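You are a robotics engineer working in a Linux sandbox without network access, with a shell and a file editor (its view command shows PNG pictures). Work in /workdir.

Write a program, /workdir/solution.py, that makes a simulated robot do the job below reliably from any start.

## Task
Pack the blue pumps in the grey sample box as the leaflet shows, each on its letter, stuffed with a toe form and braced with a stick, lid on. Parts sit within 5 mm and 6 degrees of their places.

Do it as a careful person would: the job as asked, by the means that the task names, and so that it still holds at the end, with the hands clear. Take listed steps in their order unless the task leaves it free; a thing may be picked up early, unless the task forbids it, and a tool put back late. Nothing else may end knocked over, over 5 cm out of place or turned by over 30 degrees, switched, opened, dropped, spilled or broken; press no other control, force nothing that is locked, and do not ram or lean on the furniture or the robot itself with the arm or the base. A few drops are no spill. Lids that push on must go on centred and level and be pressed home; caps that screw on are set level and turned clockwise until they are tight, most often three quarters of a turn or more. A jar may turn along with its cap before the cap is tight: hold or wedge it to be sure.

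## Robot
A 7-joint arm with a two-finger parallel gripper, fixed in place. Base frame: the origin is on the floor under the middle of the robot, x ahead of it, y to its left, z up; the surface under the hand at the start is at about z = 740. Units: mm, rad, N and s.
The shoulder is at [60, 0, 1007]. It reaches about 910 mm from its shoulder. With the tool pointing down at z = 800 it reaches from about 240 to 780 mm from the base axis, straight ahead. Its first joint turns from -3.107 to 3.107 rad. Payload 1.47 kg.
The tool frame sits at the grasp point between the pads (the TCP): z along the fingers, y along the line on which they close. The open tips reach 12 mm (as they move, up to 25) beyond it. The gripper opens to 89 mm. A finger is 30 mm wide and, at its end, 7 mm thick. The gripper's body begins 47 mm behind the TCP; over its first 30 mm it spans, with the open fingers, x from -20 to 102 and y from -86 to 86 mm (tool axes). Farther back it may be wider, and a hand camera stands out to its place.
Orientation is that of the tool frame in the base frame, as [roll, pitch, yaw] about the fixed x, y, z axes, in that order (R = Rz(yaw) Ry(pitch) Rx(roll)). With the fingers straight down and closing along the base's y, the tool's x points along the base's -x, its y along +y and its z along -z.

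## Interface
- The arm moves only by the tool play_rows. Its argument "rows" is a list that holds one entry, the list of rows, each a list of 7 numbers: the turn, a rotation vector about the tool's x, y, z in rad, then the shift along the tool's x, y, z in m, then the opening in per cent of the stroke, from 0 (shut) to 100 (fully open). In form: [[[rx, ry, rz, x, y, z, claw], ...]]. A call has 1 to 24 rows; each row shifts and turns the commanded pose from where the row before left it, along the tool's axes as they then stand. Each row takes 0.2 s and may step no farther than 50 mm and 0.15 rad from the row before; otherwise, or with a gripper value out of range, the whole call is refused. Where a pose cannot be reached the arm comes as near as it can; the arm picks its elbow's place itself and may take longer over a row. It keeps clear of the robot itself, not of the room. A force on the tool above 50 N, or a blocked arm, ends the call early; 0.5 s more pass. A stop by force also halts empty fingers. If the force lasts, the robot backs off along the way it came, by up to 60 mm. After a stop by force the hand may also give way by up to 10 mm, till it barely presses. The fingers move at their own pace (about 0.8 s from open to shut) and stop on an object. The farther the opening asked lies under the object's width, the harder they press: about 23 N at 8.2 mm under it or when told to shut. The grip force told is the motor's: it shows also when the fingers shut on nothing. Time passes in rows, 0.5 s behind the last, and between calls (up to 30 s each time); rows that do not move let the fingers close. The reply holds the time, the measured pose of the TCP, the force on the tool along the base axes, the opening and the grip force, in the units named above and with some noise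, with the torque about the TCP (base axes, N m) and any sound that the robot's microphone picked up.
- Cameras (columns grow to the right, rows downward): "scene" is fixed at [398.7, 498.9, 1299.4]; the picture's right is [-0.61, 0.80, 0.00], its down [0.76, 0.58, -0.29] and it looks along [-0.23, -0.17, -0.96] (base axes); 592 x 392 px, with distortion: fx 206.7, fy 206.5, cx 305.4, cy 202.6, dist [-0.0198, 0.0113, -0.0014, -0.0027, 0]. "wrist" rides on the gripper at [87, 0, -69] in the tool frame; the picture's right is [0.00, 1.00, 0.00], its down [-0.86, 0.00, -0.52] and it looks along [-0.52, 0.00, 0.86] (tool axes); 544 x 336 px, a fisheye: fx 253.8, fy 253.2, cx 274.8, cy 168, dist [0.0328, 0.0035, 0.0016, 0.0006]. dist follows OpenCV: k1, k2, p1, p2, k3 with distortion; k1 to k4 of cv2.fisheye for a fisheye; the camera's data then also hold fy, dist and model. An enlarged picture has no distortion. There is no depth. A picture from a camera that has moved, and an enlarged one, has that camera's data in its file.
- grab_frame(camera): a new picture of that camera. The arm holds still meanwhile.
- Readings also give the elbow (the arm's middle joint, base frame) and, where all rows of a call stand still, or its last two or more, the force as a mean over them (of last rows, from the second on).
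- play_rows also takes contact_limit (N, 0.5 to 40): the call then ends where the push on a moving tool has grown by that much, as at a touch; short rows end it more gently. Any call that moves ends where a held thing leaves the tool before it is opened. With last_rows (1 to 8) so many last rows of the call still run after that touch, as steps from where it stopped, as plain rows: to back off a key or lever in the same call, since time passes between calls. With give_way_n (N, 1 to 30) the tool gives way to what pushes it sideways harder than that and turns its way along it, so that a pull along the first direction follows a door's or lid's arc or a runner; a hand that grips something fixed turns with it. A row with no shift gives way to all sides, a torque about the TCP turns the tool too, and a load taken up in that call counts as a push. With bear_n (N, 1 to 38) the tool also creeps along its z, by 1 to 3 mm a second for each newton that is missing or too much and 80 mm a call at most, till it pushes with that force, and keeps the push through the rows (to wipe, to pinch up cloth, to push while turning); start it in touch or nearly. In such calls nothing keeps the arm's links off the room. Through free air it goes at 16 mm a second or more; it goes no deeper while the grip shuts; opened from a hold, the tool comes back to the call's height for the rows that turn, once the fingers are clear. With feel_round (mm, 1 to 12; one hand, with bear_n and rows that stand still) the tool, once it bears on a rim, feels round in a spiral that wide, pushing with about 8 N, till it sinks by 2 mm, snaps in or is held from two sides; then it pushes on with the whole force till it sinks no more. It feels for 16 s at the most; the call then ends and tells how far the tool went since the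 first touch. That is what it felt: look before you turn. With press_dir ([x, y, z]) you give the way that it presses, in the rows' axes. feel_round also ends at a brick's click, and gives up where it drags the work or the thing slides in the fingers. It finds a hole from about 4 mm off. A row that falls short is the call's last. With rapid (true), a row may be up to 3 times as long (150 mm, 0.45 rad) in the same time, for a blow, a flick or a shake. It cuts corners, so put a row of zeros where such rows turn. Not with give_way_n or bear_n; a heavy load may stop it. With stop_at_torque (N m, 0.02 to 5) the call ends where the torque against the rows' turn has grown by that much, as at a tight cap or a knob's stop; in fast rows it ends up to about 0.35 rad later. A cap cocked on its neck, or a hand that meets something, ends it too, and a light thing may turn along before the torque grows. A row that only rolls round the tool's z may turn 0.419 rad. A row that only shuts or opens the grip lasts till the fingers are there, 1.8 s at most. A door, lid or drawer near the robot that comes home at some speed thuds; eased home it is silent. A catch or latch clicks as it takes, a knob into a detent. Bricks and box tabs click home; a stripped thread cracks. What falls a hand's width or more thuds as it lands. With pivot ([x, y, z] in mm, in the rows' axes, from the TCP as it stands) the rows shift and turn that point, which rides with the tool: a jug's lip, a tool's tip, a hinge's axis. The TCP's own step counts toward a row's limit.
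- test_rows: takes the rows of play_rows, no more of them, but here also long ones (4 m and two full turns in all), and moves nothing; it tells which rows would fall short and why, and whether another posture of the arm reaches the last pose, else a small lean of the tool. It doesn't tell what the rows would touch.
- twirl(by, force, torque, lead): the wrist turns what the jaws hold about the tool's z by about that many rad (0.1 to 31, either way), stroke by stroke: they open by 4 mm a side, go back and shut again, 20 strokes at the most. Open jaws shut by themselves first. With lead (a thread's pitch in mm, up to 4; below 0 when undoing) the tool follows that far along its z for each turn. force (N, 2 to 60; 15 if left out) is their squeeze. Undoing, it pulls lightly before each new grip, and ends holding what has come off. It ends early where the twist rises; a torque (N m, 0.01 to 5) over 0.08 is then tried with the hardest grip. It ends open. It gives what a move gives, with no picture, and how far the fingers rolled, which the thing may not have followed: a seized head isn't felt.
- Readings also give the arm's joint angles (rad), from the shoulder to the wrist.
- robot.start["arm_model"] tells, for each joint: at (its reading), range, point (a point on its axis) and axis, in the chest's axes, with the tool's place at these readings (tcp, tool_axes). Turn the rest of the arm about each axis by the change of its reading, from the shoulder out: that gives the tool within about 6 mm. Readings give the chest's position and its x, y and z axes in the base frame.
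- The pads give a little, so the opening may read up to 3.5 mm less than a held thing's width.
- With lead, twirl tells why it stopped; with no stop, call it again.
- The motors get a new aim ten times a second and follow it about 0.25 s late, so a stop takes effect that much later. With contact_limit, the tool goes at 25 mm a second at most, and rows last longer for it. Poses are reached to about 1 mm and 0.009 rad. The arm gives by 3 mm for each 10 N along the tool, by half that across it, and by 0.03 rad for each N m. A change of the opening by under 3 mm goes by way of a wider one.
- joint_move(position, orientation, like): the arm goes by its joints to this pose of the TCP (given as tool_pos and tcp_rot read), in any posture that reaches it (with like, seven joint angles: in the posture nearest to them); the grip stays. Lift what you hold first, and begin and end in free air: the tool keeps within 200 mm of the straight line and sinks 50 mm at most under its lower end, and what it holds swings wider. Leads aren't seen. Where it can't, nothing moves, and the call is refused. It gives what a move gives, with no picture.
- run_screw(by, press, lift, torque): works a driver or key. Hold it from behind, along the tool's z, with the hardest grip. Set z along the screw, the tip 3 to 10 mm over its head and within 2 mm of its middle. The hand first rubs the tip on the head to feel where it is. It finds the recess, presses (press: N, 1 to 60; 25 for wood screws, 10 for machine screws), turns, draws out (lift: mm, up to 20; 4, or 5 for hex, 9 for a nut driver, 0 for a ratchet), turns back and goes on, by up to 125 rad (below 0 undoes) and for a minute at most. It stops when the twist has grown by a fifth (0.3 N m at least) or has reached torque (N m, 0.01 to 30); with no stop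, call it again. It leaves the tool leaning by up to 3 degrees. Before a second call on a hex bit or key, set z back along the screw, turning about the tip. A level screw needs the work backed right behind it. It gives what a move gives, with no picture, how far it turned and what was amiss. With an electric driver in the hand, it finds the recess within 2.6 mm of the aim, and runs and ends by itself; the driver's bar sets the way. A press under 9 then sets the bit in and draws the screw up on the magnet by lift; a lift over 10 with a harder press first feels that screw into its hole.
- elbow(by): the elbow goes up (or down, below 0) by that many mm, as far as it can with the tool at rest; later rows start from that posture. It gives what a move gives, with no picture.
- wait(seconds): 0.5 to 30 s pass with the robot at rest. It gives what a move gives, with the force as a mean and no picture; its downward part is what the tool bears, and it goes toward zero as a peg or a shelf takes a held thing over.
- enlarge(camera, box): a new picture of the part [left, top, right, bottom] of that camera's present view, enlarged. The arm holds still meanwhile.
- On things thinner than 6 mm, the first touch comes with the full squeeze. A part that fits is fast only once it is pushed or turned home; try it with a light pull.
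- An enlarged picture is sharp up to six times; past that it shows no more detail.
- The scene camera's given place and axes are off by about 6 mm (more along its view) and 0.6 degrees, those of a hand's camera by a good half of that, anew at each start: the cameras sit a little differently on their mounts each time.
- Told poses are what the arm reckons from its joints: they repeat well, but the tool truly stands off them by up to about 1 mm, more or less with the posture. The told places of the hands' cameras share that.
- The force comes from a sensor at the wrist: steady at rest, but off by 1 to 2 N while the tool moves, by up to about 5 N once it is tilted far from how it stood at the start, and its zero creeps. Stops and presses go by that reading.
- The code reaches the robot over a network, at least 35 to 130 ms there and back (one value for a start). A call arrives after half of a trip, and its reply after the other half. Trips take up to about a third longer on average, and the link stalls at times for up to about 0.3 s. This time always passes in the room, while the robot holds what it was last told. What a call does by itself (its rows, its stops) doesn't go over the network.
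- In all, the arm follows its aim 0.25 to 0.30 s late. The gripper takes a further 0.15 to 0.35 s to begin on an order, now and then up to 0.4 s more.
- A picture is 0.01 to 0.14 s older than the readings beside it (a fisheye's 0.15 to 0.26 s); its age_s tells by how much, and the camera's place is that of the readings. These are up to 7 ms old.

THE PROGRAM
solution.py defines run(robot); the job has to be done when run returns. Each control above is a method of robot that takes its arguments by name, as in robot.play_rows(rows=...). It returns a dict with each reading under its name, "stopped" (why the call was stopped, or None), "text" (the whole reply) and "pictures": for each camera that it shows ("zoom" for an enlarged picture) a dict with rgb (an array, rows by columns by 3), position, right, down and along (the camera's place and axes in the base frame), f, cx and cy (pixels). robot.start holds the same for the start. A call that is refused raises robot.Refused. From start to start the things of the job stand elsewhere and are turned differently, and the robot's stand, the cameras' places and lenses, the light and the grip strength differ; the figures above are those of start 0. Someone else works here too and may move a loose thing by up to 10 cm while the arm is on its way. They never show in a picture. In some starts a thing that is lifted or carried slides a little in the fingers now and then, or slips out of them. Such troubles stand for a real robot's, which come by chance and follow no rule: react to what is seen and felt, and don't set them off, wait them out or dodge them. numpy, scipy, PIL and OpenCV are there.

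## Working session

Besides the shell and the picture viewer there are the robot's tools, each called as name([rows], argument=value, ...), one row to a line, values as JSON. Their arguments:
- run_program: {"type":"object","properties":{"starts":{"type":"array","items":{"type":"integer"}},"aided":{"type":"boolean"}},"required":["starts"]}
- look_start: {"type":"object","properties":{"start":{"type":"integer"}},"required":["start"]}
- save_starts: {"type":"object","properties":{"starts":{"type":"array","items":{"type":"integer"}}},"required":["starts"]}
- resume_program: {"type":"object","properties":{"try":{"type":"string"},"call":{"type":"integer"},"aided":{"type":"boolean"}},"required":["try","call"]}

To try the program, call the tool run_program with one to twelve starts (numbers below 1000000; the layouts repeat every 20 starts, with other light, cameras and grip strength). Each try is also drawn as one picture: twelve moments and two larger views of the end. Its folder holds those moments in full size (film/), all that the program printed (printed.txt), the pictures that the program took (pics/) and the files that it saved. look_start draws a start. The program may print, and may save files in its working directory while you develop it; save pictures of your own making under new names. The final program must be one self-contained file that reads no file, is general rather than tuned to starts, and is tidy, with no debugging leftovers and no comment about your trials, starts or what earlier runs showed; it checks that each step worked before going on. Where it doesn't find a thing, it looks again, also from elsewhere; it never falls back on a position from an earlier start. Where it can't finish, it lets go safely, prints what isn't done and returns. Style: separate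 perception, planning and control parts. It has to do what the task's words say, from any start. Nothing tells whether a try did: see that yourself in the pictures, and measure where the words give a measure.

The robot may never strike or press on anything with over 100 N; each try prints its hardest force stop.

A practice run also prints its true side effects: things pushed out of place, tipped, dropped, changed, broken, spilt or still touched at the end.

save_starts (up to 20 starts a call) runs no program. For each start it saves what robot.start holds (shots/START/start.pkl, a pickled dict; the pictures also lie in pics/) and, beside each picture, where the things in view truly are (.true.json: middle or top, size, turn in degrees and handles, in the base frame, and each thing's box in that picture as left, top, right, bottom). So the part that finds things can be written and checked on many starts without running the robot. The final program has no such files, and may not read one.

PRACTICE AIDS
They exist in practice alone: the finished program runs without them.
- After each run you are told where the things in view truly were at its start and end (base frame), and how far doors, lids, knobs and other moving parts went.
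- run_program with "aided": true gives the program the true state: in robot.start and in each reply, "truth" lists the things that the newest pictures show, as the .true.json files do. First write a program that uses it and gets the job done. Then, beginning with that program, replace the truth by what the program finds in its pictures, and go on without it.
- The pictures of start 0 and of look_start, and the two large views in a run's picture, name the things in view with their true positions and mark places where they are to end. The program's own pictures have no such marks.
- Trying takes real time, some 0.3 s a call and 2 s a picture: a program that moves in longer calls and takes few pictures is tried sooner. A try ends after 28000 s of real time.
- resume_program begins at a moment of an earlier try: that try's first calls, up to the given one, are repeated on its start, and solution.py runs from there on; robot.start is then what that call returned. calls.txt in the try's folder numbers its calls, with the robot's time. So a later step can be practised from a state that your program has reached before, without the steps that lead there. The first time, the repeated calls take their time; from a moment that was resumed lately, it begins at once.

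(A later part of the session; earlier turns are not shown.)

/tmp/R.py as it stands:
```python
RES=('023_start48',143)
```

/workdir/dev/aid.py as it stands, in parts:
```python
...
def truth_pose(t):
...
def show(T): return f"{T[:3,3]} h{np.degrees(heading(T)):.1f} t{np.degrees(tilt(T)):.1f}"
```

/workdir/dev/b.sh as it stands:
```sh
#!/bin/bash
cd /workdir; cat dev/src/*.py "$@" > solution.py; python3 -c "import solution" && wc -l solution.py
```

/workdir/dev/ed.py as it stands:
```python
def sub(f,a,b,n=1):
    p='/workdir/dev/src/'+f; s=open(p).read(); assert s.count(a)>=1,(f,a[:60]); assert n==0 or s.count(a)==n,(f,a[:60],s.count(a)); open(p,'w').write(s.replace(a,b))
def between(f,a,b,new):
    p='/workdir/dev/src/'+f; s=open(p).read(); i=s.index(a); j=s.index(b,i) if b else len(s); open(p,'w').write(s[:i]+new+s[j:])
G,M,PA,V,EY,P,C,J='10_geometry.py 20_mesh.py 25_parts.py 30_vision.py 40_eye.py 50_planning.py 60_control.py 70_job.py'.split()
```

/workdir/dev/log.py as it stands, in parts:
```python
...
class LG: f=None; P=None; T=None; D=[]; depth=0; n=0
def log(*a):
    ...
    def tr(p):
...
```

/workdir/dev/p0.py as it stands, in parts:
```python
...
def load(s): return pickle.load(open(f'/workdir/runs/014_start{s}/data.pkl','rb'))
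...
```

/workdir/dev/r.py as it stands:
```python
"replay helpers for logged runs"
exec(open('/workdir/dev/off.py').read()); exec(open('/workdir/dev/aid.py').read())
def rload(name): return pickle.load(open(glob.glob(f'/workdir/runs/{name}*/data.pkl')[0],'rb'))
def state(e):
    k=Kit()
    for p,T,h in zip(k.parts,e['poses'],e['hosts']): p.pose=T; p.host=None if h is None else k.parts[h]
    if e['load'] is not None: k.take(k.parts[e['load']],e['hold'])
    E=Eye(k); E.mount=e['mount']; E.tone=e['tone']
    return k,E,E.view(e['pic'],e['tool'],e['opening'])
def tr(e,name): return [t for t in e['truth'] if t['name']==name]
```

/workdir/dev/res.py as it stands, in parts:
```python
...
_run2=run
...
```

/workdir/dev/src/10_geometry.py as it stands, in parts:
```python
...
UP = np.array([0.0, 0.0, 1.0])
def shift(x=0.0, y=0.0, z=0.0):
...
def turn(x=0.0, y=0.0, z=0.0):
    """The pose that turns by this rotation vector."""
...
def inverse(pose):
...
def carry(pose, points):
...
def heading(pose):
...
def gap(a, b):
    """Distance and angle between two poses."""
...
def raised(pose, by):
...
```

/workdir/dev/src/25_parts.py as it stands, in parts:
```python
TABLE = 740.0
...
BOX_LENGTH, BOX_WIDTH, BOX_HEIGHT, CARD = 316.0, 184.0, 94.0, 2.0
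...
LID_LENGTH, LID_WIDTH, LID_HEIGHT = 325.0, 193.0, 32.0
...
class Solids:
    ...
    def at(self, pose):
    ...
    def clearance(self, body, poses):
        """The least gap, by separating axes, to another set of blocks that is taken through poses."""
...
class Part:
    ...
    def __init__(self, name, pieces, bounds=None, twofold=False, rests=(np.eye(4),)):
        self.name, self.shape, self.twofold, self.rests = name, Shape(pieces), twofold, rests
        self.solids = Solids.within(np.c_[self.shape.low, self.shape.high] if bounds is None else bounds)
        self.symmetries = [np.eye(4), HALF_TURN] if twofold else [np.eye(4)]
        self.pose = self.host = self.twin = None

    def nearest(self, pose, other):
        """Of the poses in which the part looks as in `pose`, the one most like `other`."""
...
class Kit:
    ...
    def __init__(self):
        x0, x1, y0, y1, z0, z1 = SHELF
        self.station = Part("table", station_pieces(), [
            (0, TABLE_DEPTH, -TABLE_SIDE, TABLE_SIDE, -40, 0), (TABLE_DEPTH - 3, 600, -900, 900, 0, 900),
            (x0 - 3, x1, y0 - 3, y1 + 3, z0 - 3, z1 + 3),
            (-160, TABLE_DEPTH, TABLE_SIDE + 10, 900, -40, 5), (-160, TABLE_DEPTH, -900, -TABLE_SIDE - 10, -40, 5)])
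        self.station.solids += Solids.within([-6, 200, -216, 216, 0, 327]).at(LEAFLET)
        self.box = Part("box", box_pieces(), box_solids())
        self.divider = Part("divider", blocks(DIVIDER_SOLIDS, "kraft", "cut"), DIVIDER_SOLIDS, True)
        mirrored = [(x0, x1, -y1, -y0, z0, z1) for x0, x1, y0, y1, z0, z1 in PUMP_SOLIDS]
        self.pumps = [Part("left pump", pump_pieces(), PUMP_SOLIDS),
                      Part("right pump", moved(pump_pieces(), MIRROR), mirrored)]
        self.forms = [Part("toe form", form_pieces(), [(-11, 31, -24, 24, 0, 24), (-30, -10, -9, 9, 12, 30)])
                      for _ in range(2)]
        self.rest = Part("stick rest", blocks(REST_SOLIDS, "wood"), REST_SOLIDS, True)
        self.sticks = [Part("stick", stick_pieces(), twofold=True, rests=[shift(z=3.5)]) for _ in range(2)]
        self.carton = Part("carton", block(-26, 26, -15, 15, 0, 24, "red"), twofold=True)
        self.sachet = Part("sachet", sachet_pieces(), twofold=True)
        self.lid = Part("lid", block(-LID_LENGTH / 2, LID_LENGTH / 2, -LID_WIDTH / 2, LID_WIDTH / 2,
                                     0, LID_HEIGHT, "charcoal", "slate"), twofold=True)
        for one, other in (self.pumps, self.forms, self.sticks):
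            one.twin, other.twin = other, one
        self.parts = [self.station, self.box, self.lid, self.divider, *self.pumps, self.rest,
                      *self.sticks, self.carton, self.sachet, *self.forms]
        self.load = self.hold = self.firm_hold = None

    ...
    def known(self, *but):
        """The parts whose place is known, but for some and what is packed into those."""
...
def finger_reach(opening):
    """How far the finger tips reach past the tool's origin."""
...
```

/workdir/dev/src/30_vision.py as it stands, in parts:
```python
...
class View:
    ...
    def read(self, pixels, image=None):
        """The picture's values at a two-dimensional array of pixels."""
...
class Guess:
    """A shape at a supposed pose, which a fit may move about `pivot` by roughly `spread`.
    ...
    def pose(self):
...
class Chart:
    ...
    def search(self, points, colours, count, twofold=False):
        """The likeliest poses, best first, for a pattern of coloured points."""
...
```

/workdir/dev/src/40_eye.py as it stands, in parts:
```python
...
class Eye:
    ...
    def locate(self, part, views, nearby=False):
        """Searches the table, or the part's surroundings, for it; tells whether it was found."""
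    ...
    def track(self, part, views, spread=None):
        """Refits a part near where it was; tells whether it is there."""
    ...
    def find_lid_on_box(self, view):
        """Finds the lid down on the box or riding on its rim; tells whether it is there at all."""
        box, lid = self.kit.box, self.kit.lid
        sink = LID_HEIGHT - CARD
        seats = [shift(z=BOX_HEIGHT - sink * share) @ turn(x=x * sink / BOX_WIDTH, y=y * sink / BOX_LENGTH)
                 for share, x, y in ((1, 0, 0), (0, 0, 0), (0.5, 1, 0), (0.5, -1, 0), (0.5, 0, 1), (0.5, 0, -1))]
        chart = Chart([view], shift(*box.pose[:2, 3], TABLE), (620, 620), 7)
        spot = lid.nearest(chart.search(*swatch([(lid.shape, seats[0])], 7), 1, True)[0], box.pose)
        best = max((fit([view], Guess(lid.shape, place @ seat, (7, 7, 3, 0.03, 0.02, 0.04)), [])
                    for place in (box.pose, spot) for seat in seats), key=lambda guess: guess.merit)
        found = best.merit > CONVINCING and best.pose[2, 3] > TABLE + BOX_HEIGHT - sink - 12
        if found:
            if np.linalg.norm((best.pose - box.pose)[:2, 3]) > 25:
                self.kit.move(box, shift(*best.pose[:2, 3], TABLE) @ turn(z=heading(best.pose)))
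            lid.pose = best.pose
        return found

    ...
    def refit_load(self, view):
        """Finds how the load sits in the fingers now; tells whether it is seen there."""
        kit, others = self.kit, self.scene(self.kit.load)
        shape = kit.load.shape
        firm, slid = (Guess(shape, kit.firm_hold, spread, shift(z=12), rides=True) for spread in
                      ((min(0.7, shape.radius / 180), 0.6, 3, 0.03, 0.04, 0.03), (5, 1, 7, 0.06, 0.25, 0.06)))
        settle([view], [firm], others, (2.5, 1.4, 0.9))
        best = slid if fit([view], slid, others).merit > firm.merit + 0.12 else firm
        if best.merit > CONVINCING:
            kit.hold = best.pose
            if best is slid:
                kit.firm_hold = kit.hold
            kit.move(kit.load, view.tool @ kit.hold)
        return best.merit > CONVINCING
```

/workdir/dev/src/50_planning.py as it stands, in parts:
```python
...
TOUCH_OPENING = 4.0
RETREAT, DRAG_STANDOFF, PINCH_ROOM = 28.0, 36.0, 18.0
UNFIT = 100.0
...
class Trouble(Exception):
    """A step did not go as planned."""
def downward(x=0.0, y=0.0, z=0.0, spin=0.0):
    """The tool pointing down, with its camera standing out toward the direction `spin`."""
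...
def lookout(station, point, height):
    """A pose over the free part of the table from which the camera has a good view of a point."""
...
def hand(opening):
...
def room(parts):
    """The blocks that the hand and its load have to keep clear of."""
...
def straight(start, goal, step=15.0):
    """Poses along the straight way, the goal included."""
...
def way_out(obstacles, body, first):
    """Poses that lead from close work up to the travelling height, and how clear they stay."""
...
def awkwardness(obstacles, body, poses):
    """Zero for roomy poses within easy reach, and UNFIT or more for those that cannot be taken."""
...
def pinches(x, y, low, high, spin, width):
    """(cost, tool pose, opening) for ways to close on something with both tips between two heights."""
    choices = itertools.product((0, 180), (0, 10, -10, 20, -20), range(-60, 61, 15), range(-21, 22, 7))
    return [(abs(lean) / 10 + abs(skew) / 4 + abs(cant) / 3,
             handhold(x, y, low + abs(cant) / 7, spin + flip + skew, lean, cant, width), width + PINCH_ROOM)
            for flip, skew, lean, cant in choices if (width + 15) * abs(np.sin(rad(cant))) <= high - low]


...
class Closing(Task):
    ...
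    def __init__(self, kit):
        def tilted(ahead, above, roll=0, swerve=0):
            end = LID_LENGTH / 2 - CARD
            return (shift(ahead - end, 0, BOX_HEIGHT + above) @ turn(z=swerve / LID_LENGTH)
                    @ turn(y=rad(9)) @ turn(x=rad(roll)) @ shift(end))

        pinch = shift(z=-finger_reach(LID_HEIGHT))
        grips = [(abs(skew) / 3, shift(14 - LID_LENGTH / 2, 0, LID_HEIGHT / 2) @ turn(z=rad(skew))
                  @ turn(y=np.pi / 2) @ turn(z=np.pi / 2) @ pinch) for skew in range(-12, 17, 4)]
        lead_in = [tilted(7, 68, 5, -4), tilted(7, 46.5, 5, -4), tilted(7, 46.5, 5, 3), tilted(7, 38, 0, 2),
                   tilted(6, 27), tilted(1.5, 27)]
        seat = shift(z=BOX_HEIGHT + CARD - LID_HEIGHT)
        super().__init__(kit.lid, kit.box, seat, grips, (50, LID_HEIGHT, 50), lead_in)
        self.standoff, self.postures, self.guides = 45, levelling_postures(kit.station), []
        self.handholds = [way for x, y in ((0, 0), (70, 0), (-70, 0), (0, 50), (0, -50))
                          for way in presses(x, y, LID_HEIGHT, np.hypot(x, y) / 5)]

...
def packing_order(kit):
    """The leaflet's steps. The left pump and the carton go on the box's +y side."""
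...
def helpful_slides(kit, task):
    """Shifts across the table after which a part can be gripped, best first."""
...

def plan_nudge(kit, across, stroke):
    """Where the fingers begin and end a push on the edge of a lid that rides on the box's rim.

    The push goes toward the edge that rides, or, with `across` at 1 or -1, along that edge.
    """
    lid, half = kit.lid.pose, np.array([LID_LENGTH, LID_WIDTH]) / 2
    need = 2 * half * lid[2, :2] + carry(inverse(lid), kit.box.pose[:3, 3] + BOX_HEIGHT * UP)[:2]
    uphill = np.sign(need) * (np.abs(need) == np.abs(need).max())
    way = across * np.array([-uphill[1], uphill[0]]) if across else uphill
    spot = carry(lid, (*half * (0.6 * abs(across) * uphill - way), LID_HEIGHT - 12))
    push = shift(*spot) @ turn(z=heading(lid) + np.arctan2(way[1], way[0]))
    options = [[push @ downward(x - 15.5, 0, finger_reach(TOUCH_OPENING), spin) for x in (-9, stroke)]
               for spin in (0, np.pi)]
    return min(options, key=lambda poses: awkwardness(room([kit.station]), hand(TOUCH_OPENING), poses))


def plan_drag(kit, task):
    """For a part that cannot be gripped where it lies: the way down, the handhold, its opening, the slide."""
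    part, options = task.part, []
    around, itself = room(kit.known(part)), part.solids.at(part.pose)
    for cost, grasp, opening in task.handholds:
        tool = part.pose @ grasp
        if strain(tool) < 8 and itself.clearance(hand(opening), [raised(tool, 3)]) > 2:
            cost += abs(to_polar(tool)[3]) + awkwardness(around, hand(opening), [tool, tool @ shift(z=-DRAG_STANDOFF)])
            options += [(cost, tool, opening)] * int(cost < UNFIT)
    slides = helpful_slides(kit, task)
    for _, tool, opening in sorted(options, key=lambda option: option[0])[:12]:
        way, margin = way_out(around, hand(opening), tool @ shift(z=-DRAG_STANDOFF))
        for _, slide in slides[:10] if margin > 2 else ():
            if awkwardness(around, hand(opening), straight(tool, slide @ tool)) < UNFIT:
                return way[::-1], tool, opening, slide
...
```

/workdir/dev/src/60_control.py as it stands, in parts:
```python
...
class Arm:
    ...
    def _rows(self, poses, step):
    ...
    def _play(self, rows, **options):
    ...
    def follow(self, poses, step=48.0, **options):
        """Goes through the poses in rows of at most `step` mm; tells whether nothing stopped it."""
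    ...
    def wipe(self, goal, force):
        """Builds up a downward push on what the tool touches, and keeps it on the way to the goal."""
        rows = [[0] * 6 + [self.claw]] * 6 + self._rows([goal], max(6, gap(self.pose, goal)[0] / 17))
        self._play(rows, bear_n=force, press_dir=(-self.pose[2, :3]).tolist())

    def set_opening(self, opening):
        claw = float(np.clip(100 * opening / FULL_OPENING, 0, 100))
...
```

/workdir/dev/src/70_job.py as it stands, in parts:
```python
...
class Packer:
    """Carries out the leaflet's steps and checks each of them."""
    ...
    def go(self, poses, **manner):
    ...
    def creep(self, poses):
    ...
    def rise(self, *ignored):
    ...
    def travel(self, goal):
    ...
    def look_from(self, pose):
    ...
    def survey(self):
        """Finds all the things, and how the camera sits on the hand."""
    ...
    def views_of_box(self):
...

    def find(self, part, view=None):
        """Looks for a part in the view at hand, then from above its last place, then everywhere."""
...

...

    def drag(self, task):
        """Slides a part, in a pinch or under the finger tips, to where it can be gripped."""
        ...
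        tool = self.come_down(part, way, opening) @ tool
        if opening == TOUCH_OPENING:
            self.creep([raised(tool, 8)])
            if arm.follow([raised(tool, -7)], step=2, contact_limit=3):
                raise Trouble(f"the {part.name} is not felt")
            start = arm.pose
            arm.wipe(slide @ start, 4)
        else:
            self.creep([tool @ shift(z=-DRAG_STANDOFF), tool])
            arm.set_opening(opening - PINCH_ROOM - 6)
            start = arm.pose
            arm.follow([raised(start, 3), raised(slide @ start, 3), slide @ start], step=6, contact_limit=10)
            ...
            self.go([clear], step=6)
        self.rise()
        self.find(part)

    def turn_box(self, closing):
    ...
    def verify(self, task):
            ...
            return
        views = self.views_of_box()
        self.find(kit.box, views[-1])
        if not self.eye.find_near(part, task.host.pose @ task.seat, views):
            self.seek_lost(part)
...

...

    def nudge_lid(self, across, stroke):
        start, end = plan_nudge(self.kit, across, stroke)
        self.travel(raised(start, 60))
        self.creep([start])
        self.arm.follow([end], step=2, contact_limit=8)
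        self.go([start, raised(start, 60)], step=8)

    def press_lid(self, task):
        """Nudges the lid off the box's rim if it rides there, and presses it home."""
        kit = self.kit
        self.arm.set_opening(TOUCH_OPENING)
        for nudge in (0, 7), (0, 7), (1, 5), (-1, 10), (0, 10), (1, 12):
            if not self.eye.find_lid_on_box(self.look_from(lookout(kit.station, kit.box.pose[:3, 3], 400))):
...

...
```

View /workdir/dev/v/a.png

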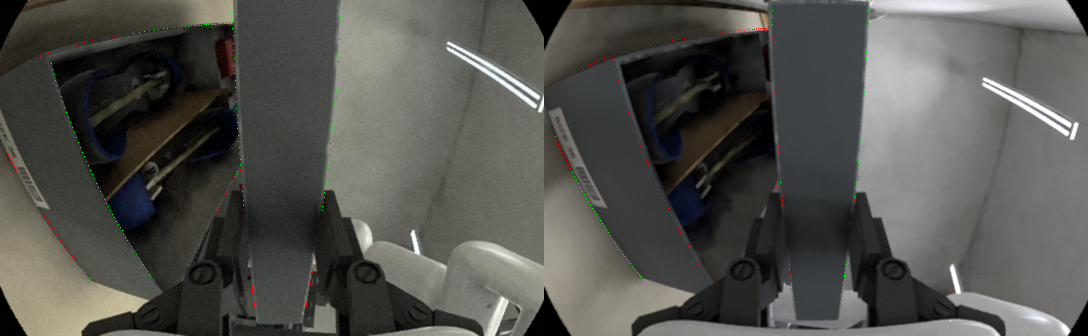

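```bash
cd /workdir
cat > /tmp/X.py <<'E'
def wipe_lid(s,stroke):
    kit,arm=s.kit,s.arm
    lid, half = kit.lid.pose, np.array([LID_LENGTH, LID_WIDTH]) / 2
    need = 2 * half * lid[2, :2] + carry(inverse(lid), kit.box.pose[:3, 3] + BOX_HEIGHT * UP)[:2]
    uphill = np.sign(need) * (np.abs(need) == np.abs(need).max())
    spot=carry(lid,(*(half*uphill*.3),LID_HEIGHT)); way=turn(z=heading(lid))[:3,:2]@uphill
    tool=shift(*spot)@downward(0,0,finger_reach(4),heading(kit.station.pose))
    s.travel(raised(tool,60)); s.creep([raised(tool,14)]); arm.follow([raised(tool,-8)],step=2,contact_limit=3)
    log('touch',arm.pose[2,3]-tool[2,3],'need',need); a=arm.pose
    arm.wipe(shift(*way*stroke)@arm.pose,4); log('moved',(arm.pose-a)[:3,3],arm.force)
    arm.follow([raised(a,30)],step=8); s.go([raised(tool,80)],step=15)
def pack(s):
    s.survey(); kit=s.kit; s.arm.set_opening(4)
    for i in range(4):
        s.eye.find_lid_on_box(s.look_from(lookout(kit.station, kit.box.pose[:3, 3], 400)))
        log([(t['name'],t['centre'],t['yaw'],t.get('tilt')) for t in LG.r['truth'] if t['name'].startswith('sample box')])
        if kit.lid.pose[2,3]<811 or i==3: break
        wipe_lid(s,10)
Packer.pack=pack
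E
echo "RES=('027_start67',313)" > /tmp/R.py; dev/b.sh dev/log.py dev/res.py /tmp/R.py /tmp/X.py
```

```text
2139 solution.py
```

resume_program(try="027_start67", call=313, aided=true)

```text
start 67: the program ran to its end; ended at 713 s after 35 calls; force stops 0; side effects: none; picture: runs/028_start67/film.png
truly, at the start (base frame, mm): sample box middle [360.0, 387.0, 787.0], turned -43.0 degrees; sample box lid middle [144.0, 576.0, 756.0], turned 43.0 degrees; box divider middle [247.0, 271.0, 775.0], turned -35.0 degrees; left blue pump middle [553.0, 109.0, 781.0], turned -135.0 degrees; pulp toe form middle [562.0, 276.0, 755.0], turned -138.0 degrees; shoe stick middle [716.0, 206.0, 759.0], turned -109.0 degrees; right blue pump middle [488.0, 25.0, 781.0], turned -134.0 degrees; pulp toe form middle [603.0, 172.0, 755.0], turned -129.0 degrees; shoe stick middle [730.0, 246.0, 759.0], turned -109.0 degrees; drying sachet middle [694.0, 93.0, 748.0], turned -41.0 degrees; heel tip carton middle [327.0, 733.0, 752.0], turned -112.0 degrees; leaflet middle [510.0, 510.0, 963.0], turned -45.0 degrees
truly, at the end (base frame, mm): sample box middle [358.0, 388.0, 787.0], turned -43.0 degrees; sample box lid middle [369.0, 388.0, 849.0], turned -43.0 degrees; right blue pump middle [307.0, 367.0, 783.0], turned 47.0 degrees; leaflet middle [510.0, 510.0, 963.0], turned -45.0 degrees
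```

```bash
cd /workdir; cut -c1-170 runs/028*/log.txt
```

```text
[662|317]   #7 find_ lid OK m0.70 n216 c0.92 (-5.1,-1.8,-2.4,0.7|t10/11) 
[662|317] [('sample box', [358.0, 388.0, 787.0], -43.0, 0), ('sample box lid', [370.0, 389.0, 849.0], -43.0, 11)]
[670|321]   STOP row 10: the force on the tool changed by as muc F [0.4 0.  0.5] w 4.5
[670|321] touch -0.25822497330375427 need [-15.4 -37. ]
[672|322] moved [-6.5 -7.  -0.6] [0.8 1.  3.7]
[679|327]   #8 find_ lid OK m0.68 n216 c0.93 (-5.6,-2.8,-2.7,0.8|t9/11) 
[679|327] [('sample box', [358.0, 388.0, 787.0], -43.0, 0), ('sample box lid', [370.0, 389.0, 849.0], -43.0, 11)]
[687|331]   STOP row 10: the force on the tool changed by as muc F [0.2 0.3 1.6] w 3.6
[687|331] touch 0.029307785389846686 need [-11.8 -35.5]
[690|332] moved [-5.3 -5.6 -0.4] [1.4 2.1 4.4]
[691|333]   short 3.5 0.004 q [ 49   3   3 122   0  55   7]
[696|337]   #9 find_ lid OK m0.68 n216 c0.93 (-6.5,-2.5,-2.5,0.8|t9/11) 
[696|337] [('sample box', [358.0, 388.0, 787.0], -43.0, 0), ('sample box lid', [370.0, 388.0, 849.0], -43.0, 11)]
[704|341]   STOP row 9: the force on the tool changed by as much F [0.6 0.7 0.1] w 3.9
[704|341] touch -0.058294663869787655 need [-11.7 -35.1]
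[707|342] moved [-5.4 -6.2 -0.6] [2.  1.9 4.2]
[708|343]   short 3.1 0.009 q [ 47   3   5 121   0  56   7]
[713|347]   #10 find_ lid OK m0.66 n216 c0.93 (-6.6,-2.6,-2.6,1.2|t9/11) 
[713|347] [('sample box', [358.0, 388.0, 787.0], -43.0, 0), ('sample box lid', [369.0, 388.0, 849.0], -43.0, 11)]
[713|347] END cpu 3
```

```bash
cd /workdir; python3 - <<'E'
exec(open('dev/ed.py').read())
sub(EY,'''                 for share, x, y in ((1, 0, 0), (0, 0, 0), (0.5, 1, 0), (0.5, -1, 0), (0.5, 0, 1), (0.5, 0, -1))]''',
'''                 for x, y in itertools.product((0, 1, -1), repeat=2) for share in [1 - (abs(x) + abs(y)) / 2]]
        seats.append(shift(z=BOX_HEIGHT))''')
E
sed -i 's/(half\*uphill\*.3)/(half*uphill*.75)/; s/        wipe_lid(s,10)/        wipe_lid(s,10) if i else s.nudge_lid(0,9)/; s/^def pack(s):/def plan_nudge(kit,across,stroke):\n    lid=kit.lid.pose; spot=carry(lid,(162.5,30,20)); push=shift(*spot)@turn(z=heading(lid)+np.pi)\n    return min([[push@downward(x-15.5,0,finger_reach(4),spin) for x in(-9,stroke)] for spin in (0,np.pi)],key=lambda p:awkwardness(room([kit.station]),hand(4),p))\ndef pack(s):/' /tmp/X.py; dev/b.sh dev/log.py dev/res.py /tmp/R.py /tmp/X.py
```

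```text
2143 solution.py
```

resume_program(try="027_start67", call=313, aided=true)

```text
start 67: the program ran to its end; ended at 699 s after 23 calls; force stops 0; side effects: none; picture: runs/029_start67/film.png
truly, at the start (base frame, mm): sample box middle [360.0, 387.0, 787.0], turned -43.0 degrees; sample box lid middle [144.0, 576.0, 756.0], turned 43.0 degrees; box divider middle [247.0, 271.0, 775.0], turned -35.0 degrees; left blue pump middle [553.0, 109.0, 781.0], turned -135.0 degrees; pulp toe form middle [562.0, 276.0, 755.0], turned -138.0 degrees; shoe stick middle [716.0, 206.0, 759.0], turned -109.0 degrees; right blue pump middle [488.0, 25.0, 781.0], turned -134.0 degrees; pulp toe form middle [603.0, 172.0, 755.0], turned -129.0 degrees; shoe stick middle [730.0, 246.0, 759.0], turned -109.0 degrees; drying sachet middle [694.0, 93.0, 748.0], turned -41.0 degrees; heel tip carton middle [327.0, 733.0, 752.0], turned -112.0 degrees; leaflet middle [510.0, 510.0, 963.0], turned -45.0 degrees
truly, at the end (base frame, mm): sample box middle [356.0, 390.0, 787.0], turned -43.0 degrees; sample box lid middle [356.0, 393.0, 820.0], turned -43.0 degrees; leaflet middle [510.0, 510.0, 963.0], turned -45.0 degrees
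```

```bash
cd /workdir; cut -c1-170 runs/029*/log.txt
```

```text
[662|317]   #7 find_ lid OK m0.71 n216 c0.93 (-5.3,-1.8,-2.4,0.7|t10/11) 
[662|317] [('sample box', [358.0, 388.0, 787.0], -43.0, 0), ('sample box lid', [370.0, 389.0, 849.0], -43.0, 11)]
[662|317] NUDGE_LID 
[674|321]   MOVED sample box lid [ -9.   9. -15.] tilt 10
[682|325]   #8 find_ lid OK m0.85 n210 c0.91 (0.2,-2.3,-1.3,-0.1|t10/10) 
[682|325] [('sample box', [356.0, 390.0, 787.0], -43.0, 0), ('sample box lid', [361.0, 398.0, 834.0], -43.0, 10)]
[691|329]   STOP row 7: the force on the tool changed by as much F [0.9 0.4 0.2] w 4.5
[691|329] touch 4.254276189562461 need [  4.5 -41.2]
[693|330]   MOVED sample box lid [ -5.  -5. -14.] tilt 0
[693|330] moved [-7.6 -7.8 -3.6] [ 0.5  0.5 -0.1]
[699|335]   #9 find_ lid OK m0.91 n204 c0.92 (-0.1,0.2,-0.8,-0.1|t0/0) 
[699|335] [('sample box', [356.0, 390.0, 787.0], -43.0, 0), ('sample box lid', [356.0, 393.0, 820.0], -43.0, 0)]
[699|335] END cpu 3
```

```bash
cd /workdir
grep -B5 -A8 "DRAG carton" runs/027_start68/log.txt | sed -E 's/: the force on the tool.*F/ force/; s/  +/ /g' | cut -c1-140; cat > /tmp/a.py <<'E'
exec(open('/workdir/dev/r.py').read())
import re
for s in (64,67,68,69,70,71):
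    L=open(f'/workdir/runs/027_start{s}/log.txt').read(); i=int(re.search(r'#(\d+) still carton',L).group(1))
    e=rload(f'027_start{s}')[i]; k,E,v=state(e); S=inverse(k.station.pose); t=packing_order(k)[7]
    way,tool,op,sl=plan_drag(k,t); P=straight(tool,sl@tool)
    print(s,'carton',show(S@k.carton.pose),'lid',show(S@k.lid.pose),'tool z',(S@e['tool'])[:3,2].round(2).tolist(),'op',op,'slide',S[:3,:3]@sl[:3,3],'cl lid %.0f'%k.lid.solids.at(k.lid.pose).clearance(hand(op),P),'part %.0f'%k.lid.solids.at(k.lid.pose).clearance(k.carton.solids,[sl@k.carton.pose]))
E
python3 /tmp/a.py
```

```text
[369|172] #42 still lid OK m0.69 n139 c0.93 (-0.2,1.0,0.0,0.1|t0/0) fit(-1.6,0.8,0.0,0.3|t0/0)
[373|174] STOP row 6 force [ 0.2 -0.3 0.7] w 4.0
[377|175] MOVED sample box lid [-54. -30. 0.] tilt 0
[385|180] #43 locat lid OK m0.70 n173 c0.93 (0.8,1.2,0.0,0.3|t0/0) 
[385|180] FETCH carton
[385|180] DRAG carton
[394|184] #44 locat carton OK m0.82 n68 c0.78 (-0.6,-0.1,0.0,0.5|t0/0) 
[398|186] #45 still carton OK m0.85 n104 c0.79 (-0.6,-0.1,0.0,0.5|t0/0) fit(-0.7,0.2,0.0,0.1|t0/0)
[408|189] MOVED sample box lid [-11. -5. 0.] tilt 0
[408|189] MOVED heel tip carton [-76. -20. 4.] tilt 1
[408|189] short 3.6 0.013 q [ 77 66 23 65 -90 72 118]
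[412|191] short 6.1 0.021 q [ 79 63 23 69 -89 76 120]
[421|196] #46 locat carton OK m0.72 n47 c0.62 (-0.6,-0.4,0.0,1.8|t0/0) 
[429|201] #47 locat carton OK m0.79 n76 c0.84 (-0.4,0.1,0.0,0.9|t0/0) 
64 carton [438.6 325.8   0. ] h80.0 t0.0 lid [131.6 345.    0. ] h179.6 t0.0 tool z [0.69, -0.13, -0.71] op 70.0 slide [-92.   0.   0.] cl lid 10 part 34
67 carton [450.4 286.9   0. ] h112.7 t0.0 lid [138.7 346.8   0. ] h177.3 t0.0 tool z [0.47, -0.27, -0.84] op 48.0 slide [-65.1  65.1   0. ] cl lid 13 part 40
68 carton [450.7 281.4   0. ] h65.5 t0.0 lid [128.3 350.8   0. ] h179.2 t0.0 tool z [0.73, -0.47, -0.5] op 70.0 slide [-69.3  40.    0. ] cl lid 4 part 40
69 carton [435.9 298.6   0. ] h59.6 t0.0 lid [141.1 350.3   0. ] h3.4 t0.0 tool z [0.34, 0.1, -0.94] op 48.0 slide [-80.   0.   0.] cl lid 10 part 22
70 carton [412.7 289.3   0. ] h58.8 t0.0 lid [146.9 338.7   0. ] h4.8 t0.0 tool z [0.21, -0.13, -0.97] op 48.0 slide [-38.1  22.    0. ] cl lid 11 part 35
71 carton [453.5 278.1   0. ] h104.4 t0.0 lid [135.1 306.2   0. ] h171.7 t0.0 tool z [0.5, -0.53, -0.68] op 48.0 slide [-56.6  56.6   0. ] cl lid 11 part 40
```

```bash
cd /workdir; python3 - <<'E'
exec(open('dev/ed.py').read())
between(P,"    slides = helpful_slides(kit, task)\n    for _, tool, opening in sorted","\n\n\n",'''    slides, loose, plans = helpful_slides(kit, task), room(kit.known(part, kit.station)), []
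    for cost, tool, opening in sorted(options, key=lambda option: option[0])[:12]:
        way, margin = way_out(around, hand(opening), tool @ shift(z=-DRAG_STANDOFF))
        for extra, slide in slides[:12] if margin > 2 else ():
            extra += sum(awkwardness(things, hand(opening), straight(tool, slide @ tool)) for things in (around, loose))
            plans += [(cost + extra, way[::-1], tool, opening, slide)] * int(extra < UNFIT)
    if not plans:
        raise Trouble(f"the {part.name} cannot be gripped where it lies")
    return min(plans, key=lambda plan: plan[0])[1:]''')
sub(P,"abs(lean) / 10 + abs(skew) / 4","(lean / 20) ** 2 + abs(skew) / 4")
between(P,"def plan_nudge(kit","def plan_drag",'''def plan_nudge(kit, across, stroke):
    """Where the fingers begin and end a push on a lid that rides on the box's rim, and whether from on top.

    The push goes toward the edge that rides, or, with `across` at 1 or -1, along that edge.
    It is made on the lid's side if there is room for that.
    """
    lid, half = kit.lid.pose, np.array([LID_LENGTH, LID_WIDTH]) / 2
    need = 2 * half * lid[2, :2] + carry(inverse(lid), kit.box.pose[:3, 3] + BOX_HEIGHT * UP)[:2]
    rides_twice = lid[2, 3] > TABLE + BOX_HEIGHT - 7 and abs(need[0]) > 2
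    uphill = np.sign(need) * np.eye(2)[0 if rides_twice else np.abs(need).argmax()]
    way = across * np.array([-uphill[1], uphill[0]]) if across else uphill
    toward, reach = turn(z=heading(lid) + np.arctan2(way[1], way[0])), finger_reach(TOUCH_OPENING)
    side = shift(*carry(lid, (*half * (0.6 * abs(across) * uphill - way), LID_HEIGHT - 12))) @ toward
    options = [[side @ downward(x - 15.5, 0, reach, spin) for x in (-12, stroke)] for spin in (0, np.pi)]
    costs = [awkwardness(room([kit.station]), hand(TOUCH_OPENING), poses) for poses in options]
    if min(costs) < 8:
        return *options[np.argmin(costs)], False
    top = shift(*carry(lid, (*0.75 * half * uphill, LID_HEIGHT))) @ downward(0, 0, reach, heading(kit.station.pose))
    return top, shift(*toward[:3, 0] * (stroke + 3)) @ top, True


''')
sub(P,"tilted(7, 68, 5, -4), tilted(7, 46.5, 5, -4), tilted(7, 46.5, 5, 3), tilted(7, 38, 0, 2),","tilted(8, 68, 5, -8), tilted(8, 46.5, 5, -8), tilted(8, 46.5, 5, 3.5), tilted(8, 38, 0, 2),")
sub(C,'''        """Builds up a downward push on what the tool touches, and keeps it on the way to the goal."""''','''        """Builds up a downward push on what the tool touches, keeps it on the way to the goal, and draws back."""''')
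sub(C,'''press_dir=(-self.pose[2, :3]).tolist())
''','''press_dir=(-self.pose[2, :3]).tolist())
        self._play(self._rows([self.pose @ shift(z=-35)], 7))
''')
between(J,'''        if opening == TOUCH_OPENING:
            self.creep([raised(tool, 8)])''',"        self.rise()\n        self.find(part)\n",'''        if opening == TOUCH_OPENING:
            self.stroke(part, tool, slide)
        else:
            self.creep([tool @ shift(z=-DRAG_STANDOFF), tool])
            arm.set_opening(opening - PINCH_ROOM - 6)
            arm.follow([raised(tool, 3), raised(slide @ tool, 3), slide @ tool], step=6, contact_limit=10)
            arm.set_opening(opening)
            self.go([arm.pose @ shift(z=-DRAG_STANDOFF)], step=6)
        part.pose = slide @ part.pose
''')
sub(J,'''    def drag(self, task):''','''    def stroke(self, part, tool, slide):
        """Feels for a part's top with the finger tips, and slides them along while they bear on it."""
        self.creep([raised(tool, 12)])
        if self.arm.follow([raised(tool, -7)], step=2, contact_limit=3):
            raise Trouble(f"the {part.name} is not felt")
        self.arm.wipe(slide @ self.arm.pose, 4)

    def drag(self, task):''')
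between(J,"    def nudge_lid(self","    def press_lid",'''    def nudge_lid(self, across, stroke):
        start, end, from_top = plan_nudge(self.kit, across, stroke)
        self.travel(raised(start, 60))
        if from_top:
            self.stroke(self.kit.lid, start, end @ inverse(start))
        else:
            self.creep([start])
            self.arm.follow([end], step=2, contact_limit=8)
            self.go([start], step=8)
        self.go([raised(start, 60)], step=12)

''')
sub(J,'''        views = self.views_of_box()
        self.find(kit.box, views[-1])
''','''        views = self.inspect_box()
''')
sub(J,'''        views = self.views_of_box()
        self.find(self.kit.box, views[-1])
''','''        views = self.inspect_box()
''')
sub(J,'''    def find(self, part, view=None):''','''    def inspect_box(self):
        """Views of the box from two sides, after its pose was refitted to them."""
        box = self.kit.box
        before, views = box.pose, self.views_of_box()
        self.find(box, views[-1])
        if gap(before, box.pose)[0] > 25:
            views = self.views_of_box()
        self.eye.track(box, views)
        return views

    def find(self, part, view=None):''')
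sub(EY,"Guess(shape, kit.firm_hold, spread, shift(z=12), rides=True) for spread in\n","Guess(shape, kit.firm_hold, kit.load.legible * spread, shift(z=12), rides=True) for spread in\n")
sub(PA,"        self.pose = self.host = self.twin = None\n","        self.pose = self.host = self.twin = None\n        self.legible = np.ones(6)\n")
sub(PA,"        for one, other in (self.pumps","        # Of the lid in the hand, the camera sees only one end; that tells little but how it sags.\n        self.lid.legible = np.array([0.1, 1, 0.15, 1, 0.005, 0.3])\n        for one, other in (self.pumps")
E
sed -i 's/^\(.*\)print(s,.carton.,show(S@k.carton.pose),.lid.,show(S@k.lid.pose),.tool z.,(S@e\[.tool.\])/\1print(s,"tool z",(S@tool)/' /tmp/a.py; python3 /tmp/a.py; dev/b.sh dev/log.py;  sed -n '/MOVED sample box lid \[-67/,/MOVED heel tip carton \[-57/p' runs/027_start71/log.txt | sed -E 's/: the force on the tool.*F/ force/; s/  +/ /g' | cut -c1-130 | head -20; grep -B7 -m2 "form does not go" runs/027_start71/log.txt | sed -E 's/: the force on the tool.*F/ force/; s/  +/ /g' | cut -c1-130
cat > /tmp/b.py <<'E'
exec(open('/workdir/dev/r.py').read())
for d in sorted(glob.glob('/workdir/runs/02[67]*')):
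    D=pickle.load(open(d+'/data.pkl','rb'))
    for i,e in enumerate(D[:-1]):
        k,E,v=state(e)
        if sum(p.host is not None for p in k.parts)==9 and all(gap(k.box.pose@downward(0,0,215,a),x['tool'])[0]<6 for a,x in((0,e),(np.pi,D[i+1]))) and e['load'] is None:
            V=[v,state(D[i+1])[2]]; T=inverse(truth_pose(tr(e,'sample box')[0])); f=lambda: f"{(T@k.box.pose)[:2,3]} {np.degrees(heading(T@k.box.pose)):.1f}"
            a=f(); E.locate(k.box,V[-1:],True); b=f(); E.track(k.box,V); print(d[-2:],a,b,f())
E
python3 /tmp/b.py
```

```text
64 tool z [0.7, -0.12, -0.71] op 70.0 slide [-56.   0.   0.] cl lid 25 part 40
67 tool z [0.47, -0.28, -0.84] op 48.0 slide [-79.7  46.    0. ] cl lid 10 part 40
68 tool z [0.73, -0.47, -0.5] op 70.0 slide [-39.6  39.6   0. ] cl lid 8 part 40
69 tool z [0.34, 0.09, -0.94] op 48.0 slide [-68.   0.   0.] cl lid 13 part 34
70 tool z [0.54, -0.47, -0.7] op 70.0 slide [-38.1  22.    0. ] cl lid 14 part 35
71 tool z [0.5, -0.52, -0.69] op 48.0 slide [-48.1  48.1   0. ] cl lid 12 part 40
2125 solution.py
[478|220] MOVED sample box lid [-67. -19. 0.] tilt 0
[486|225] #51 locat lid OK m0.71 n183 c0.90 (1.6,0.6,0.0,-0.3|t0/0) 
[486|225] FETCH carton
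[486|225] DRAG carton
[496|229] #52 locat carton OK m0.80 n84 c0.84 (-0.8,-0.6,0.0,0.4|t0/0) 
[501|231] #53 still carton OK m0.79 n84 c0.86 (-0.8,-0.6,0.0,0.4|t0/0) fit(-1.0,-0.8,0.0,1.0|t0/0)
[523|240] #54 locat carton OK m0.69 n44 c0.68 (-0.6,0.9,0.0,-0.9|t0/0) 
[523|240] DRAG carton
[532|243] #55 locat carton OK m0.79 n85 c0.87 (-0.6,0.2,0.0,0.2|t0/0) 
[536|245] #56 still carton OK m0.80 n86 c0.87 (-0.6,0.2,0.0,0.2|t0/0) fit(-1.1,-0.3,0.0,0.7|t0/0)
[557|254] #57 locat carton OK m0.71 n45 c0.66 (0.5,0.9,0.0,-0.5|t0/0) 
[557|254] DRAG carton
[564|257] #58 locat carton OK m0.78 n80 c0.78 (0.5,0.5,0.0,0.1|t0/0) 
[569|259] #59 still carton OK m0.85 n120 c0.83 (0.5,0.5,0.0,0.1|t0/0) fit(0.7,0.5,0.0,0.3|t0/0)
[573|261] MOVED heel tip carton [ 7. -4. 0.] tilt 0
[577|262] MOVED heel tip carton [-57. 57. 0.] tilt 0
[277|133] DELIVER toe form
[288|138] #32 locat box OK m0.48 n122 c0.59 (-0.1,-0.3,0.0,0.4|t0/0) 
[288|138] #32 refit toe form OK m0.58 n103 c0.63 (-3.1,1.1,1.4,1.6|t10/10) dh [ 0.2 -0.5 -0.3] [ 1. 0.4 -1. ]
[288|138] #32 track right pump OK m0.51 n250 c0.54 (-0.8,-0.3,-0.4,-0.5|t1/0) 
[293|140] #33 refit toe form OK m0.59 n100 c0.51 (-2.5,1.8,1.4,2.0|t10/10) dh [-0.2 -0.1 -0.7] [ 0.3 -0.2 -0. ]
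[293|140] #33 track right pump OK m0.44 n147 c0.50 (-0.7,-0.6,-0.4,-0.8|t1/0) 
[299|142] STOP row 10 force [ 0.2 -0.6 0. ] w 17.9
[302|143] PRINT Once more: the toe form does not go in.
[306|144] DELIVER toe form
[309|147] #34 locat box OK m0.48 n117 c0.55 (-0.3,-0.2,0.0,0.3|t0/0) 
[309|147] #34 refit toe form OK m0.56 n104 c0.59 (-3.3,1.6,1.0,2.4|t11/11) dh [0. 0.1 0.5] [-0.3 0.1 -0.2]
[309|147] #34 track right pump OK m0.47 n253 c0.55 (-1.0,-0.5,-0.4,-0.6|t1/0) 
[314|149] #35 refit toe form OK m0.58 n98 c0.48 (-2.7,1.9,1.2,1.9|t10/10) dh [-0. 0.2 -0.5] [-0. 0. 0.6]
[314|149] #35 track right pump OK m0.42 n142 c0.49 (-0.8,-0.6,-0.4,-0.9|t1/0) 
[320|151] STOP row 11 force [0.1 0.2 0.4] w 17.9
[323|152] PRINT Once more: the toe form does not go in.
41 [-0.4  0.1] 0.1 [-0.2 -0.2] 0.2 [-0.8 -0.4] 0.1
47 [-0.3  0.8] -0.3 [-0.6  0.8] -0.4 [-0.8  0.8] -0.4
52 [-0.4 -0.9] -0.0 [-0.4 -0.8] -0.1 [-0.5 -0.7] -0.1
64 [-0.1  0.7] 0.2 [-0.6  0.6] 0.2 [-0.9  0.3] 0.2
67 [-0.7  2.4] -0.7 [-0.6  1.5] -0.6 [-1.   0.8] -0.6
68 [ 0.  -0.2] -0.0 [ 0.  -0.1] 0.1 [-0.3 -0.1] 0.1
69 [-0.1  1.1] -0.3 [0.2 0.9] -0.3 [-0.7  0.6] -0.3
70 [0.4 1.8] -0.2 [-0.   1.4] -0.1 [-0.5  1.1] -0.1
71 [ 0.4 -0.3] 0.5 [ 0.5 -0.5] 0.4 [ 0.3 -0.8] 0.2
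```

```bash
cd /workdir; grep -B9 -m1 "^\[277|133\] DELIVER" runs/027_start71/log.txt | sed -E 's/: the force on the tool.*F/ force/; s/  +/ /g' | cut -c1-130;  grep -A9 "^\[32[5-9]|153\] DELIVER" runs/027_start71/log.txt | sed -E 's/: the force on the tool.*F/ force/; s/  +/ /g' | cut -c1-130; grep -h "SEATED toe" runs/027*/log.txt | cut -c10-100 | head -24 | paste - - ; grep SURVEY runs/027_start71/log.txt | cut -c1-400
```

```text
[216|107] SEATED toe form est [-0.5 0.2 -0. ] 0.2 true [ 0.2 0.8 -0.5] 0.0
[216|107] FETCH toe form
[216|107] DRAG toe form
[228|112] #27 locat toe form OK m0.72 n32 c0.98 (-0.5,0.0,0.5,0.9|t0/0) 
[234|114] #28 still toe form OK m0.67 n143 c0.76 (-0.5,0.0,0.5,0.9|t0/0) fit(0.0,-0.1,0.5,0.2|t0/0)
[256|123] #29 locat toe form OK m0.70 n62 c0.95 (-1.6,-0.6,0.5,0.1|t0/0) 
[263|127] #30 locat toe form OK m0.60 n138 c0.93 (-1.4,-0.8,0.5,-0.5|t0/0) 
[266|129] #31 still toe form OK m0.50 n153 c0.85 (-1.4,-0.8,0.5,-0.5|t0/0) fit(-0.9,-0.7,0.5,-0.7|t0/0)
[270|131] shut 17.9
[277|133] DELIVER toe form
[327|153] DELIVER toe form
[330|156] #36 locat box OK m0.48 n116 c0.53 (-0.4,-0.1,0.0,0.3|t0/0) 
[330|156] #36 refit toe form OK m0.55 n104 c0.60 (-3.0,1.4,1.4,1.9|t10/10) dh [ 0.2 -0.2 0.1] [-0.4 0.2 -0.1]
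[330|156] #36 track right pump OK m0.49 n250 c0.55 (-1.0,-0.5,-0.4,-0.6|t1/0) 
[335|158] #37 refit toe form OK m0.60 n105 c0.50 (-2.7,1.8,1.5,1.0|t10/11) dh [-0.1 -0.2 0.3] [ 0.2 -0.1 0.4]
[335|158] #37 track right pump OK m0.46 n146 c0.50 (-1.0,-0.5,-0.4,-0.8|t1/0) 
[343|161] SLIDE toe form [1.5 0.3 2.7] at [172. 77. 23.] tilt 0
[348|164] #38 track toe form OK m0.70 n108 c0.54 (-0.9,0.1,-0.3,0.3|t1/0) 
[348|164] SEATED toe form est [2.2 2.8 0.1] 2.1 true [ 2.2 1.5 -0.5] 1.0
[348|164] FETCH stick
 SEATED toe form est [ 0.6 -0.7  0.3] 0.1 true [ 1.7  0.1 -0.5] 0.0	 SEATED toe form est [-0.3  0.3  0.1] 2.2 true [-1.  -0.2 -0.5] 1.0
 SEATED toe form est [ 0.6  0.6 -0.4] 0.0 true [ 1.7  0.4 -0.5] -0.0	 SEATED toe form est [-0.8  0.2 -0.1] 1.3 true [ 0.1 -0.9 -0.5] 1.0
 SEATED toe form est [ 1.7 -0.1  0.5] 0.9 true [ 2.2  0.2 -0.5] 1.0	 SEATED toe form est [2.4 1.1 0.2] 2.1 true [ 3.6  0.1 -0.5] 2.0
 SEATED toe form est [1.9 0.6 0.1] 1.0 true [ 2.2  0.2 -0.5] 1.0	 SEATED toe form est [1.6 0.8 0.2] 1.9 true [ 3.6  0.1 -0.5] 2.0
 SEATED toe form est [ 1.   0.3 -0.1] 0.0 true [ 1.2  1.7 -0.5] 1.0	 SEATED toe form est [ 0.4  0.4 -0.2] 1.7 true [ 0.1 -0.4 -0.5] 1.0
 SEATED toe form est [ 1.   0.8 -0.5] 0.1 true [ 1.2  1.7 -0.5] 1.0	 SEATED toe form est [-0.1 -0.  -0.5] 1.2 true [ 0.1 -0.4 -0.5] 1.0
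 SEATED toe form est [0.9 0.4 0.1] 0.5 true [ 1.1  0.4 -0.5] 0.0	 SEATED toe form est [ 0.4  2.  -0.2] 2.0 true [ 1.   0.8 -0.5] 1.0
 SEATED toe form est [ 0.4  0.6 -0.1] 0.3 true [ 1.1  0.4 -0.5] 0.0	 SEATED toe form est [ 0.4  1.3 -0.2] 1.6 true [ 1.   0.8 -0.5] 1.0
 SEATED toe form est [2.3 0.3 0. ] -0.1 true [ 2.8  1.  -0.5] 1.0	 SEATED toe form est [-0.3  0.9 -0.3] 1.6 true [ 0.   0.9 -0.5] 1.0
 SEATED toe form est [ 1.8  0.6 -0.5] 0.2 true [ 2.8  1.  -0.5] 1.0	 SEATED toe form est [ 0.2  0.1 -0.3] 0.2 true [ 0.8  0.2 -0.5] 0.0
 SEATED toe form est [-0.5  0.2 -0. ] 0.2 true [ 0.2  0.8 -0.5] 0.0	 SEATED toe form est [2.2 2.8 0.1] 2.1 true [ 2.2  1.5 -0.5] 1.0
 SEATED toe form est [-0.9  0.3 -0.2] -0.3 true [ 0.2  0.8 -0.5] 0.0	 SEATED toe form est [ 1.7  2.3 -0.2] 1.6 true [ 2.2  1.5 -0.5] 1.0
[42|21] SURVEY box(-0.3,-0.5,0.0,0.4 lid(0.4,0.4,0.0,-0.2 divider(0.4,0.5,0.0,-0.3 left pu(-1.0,-0.4,-0.5,-0.0 right p(-0.8,-1.3,-0.5,0.3 stick r(0.4,1.4,0.0,0.4 stick(0.3,0.6,0.0,0.3 stick(0.9,0.7,0.0,0.3 carton(-0.3,0.1,0.0,-0.4 sachet(0.8,0.1,0.0,0.3 toe for(-1.8,-0.2,0.5,0.0 toe for(-1.3,-0.0,0.5,1.4
```

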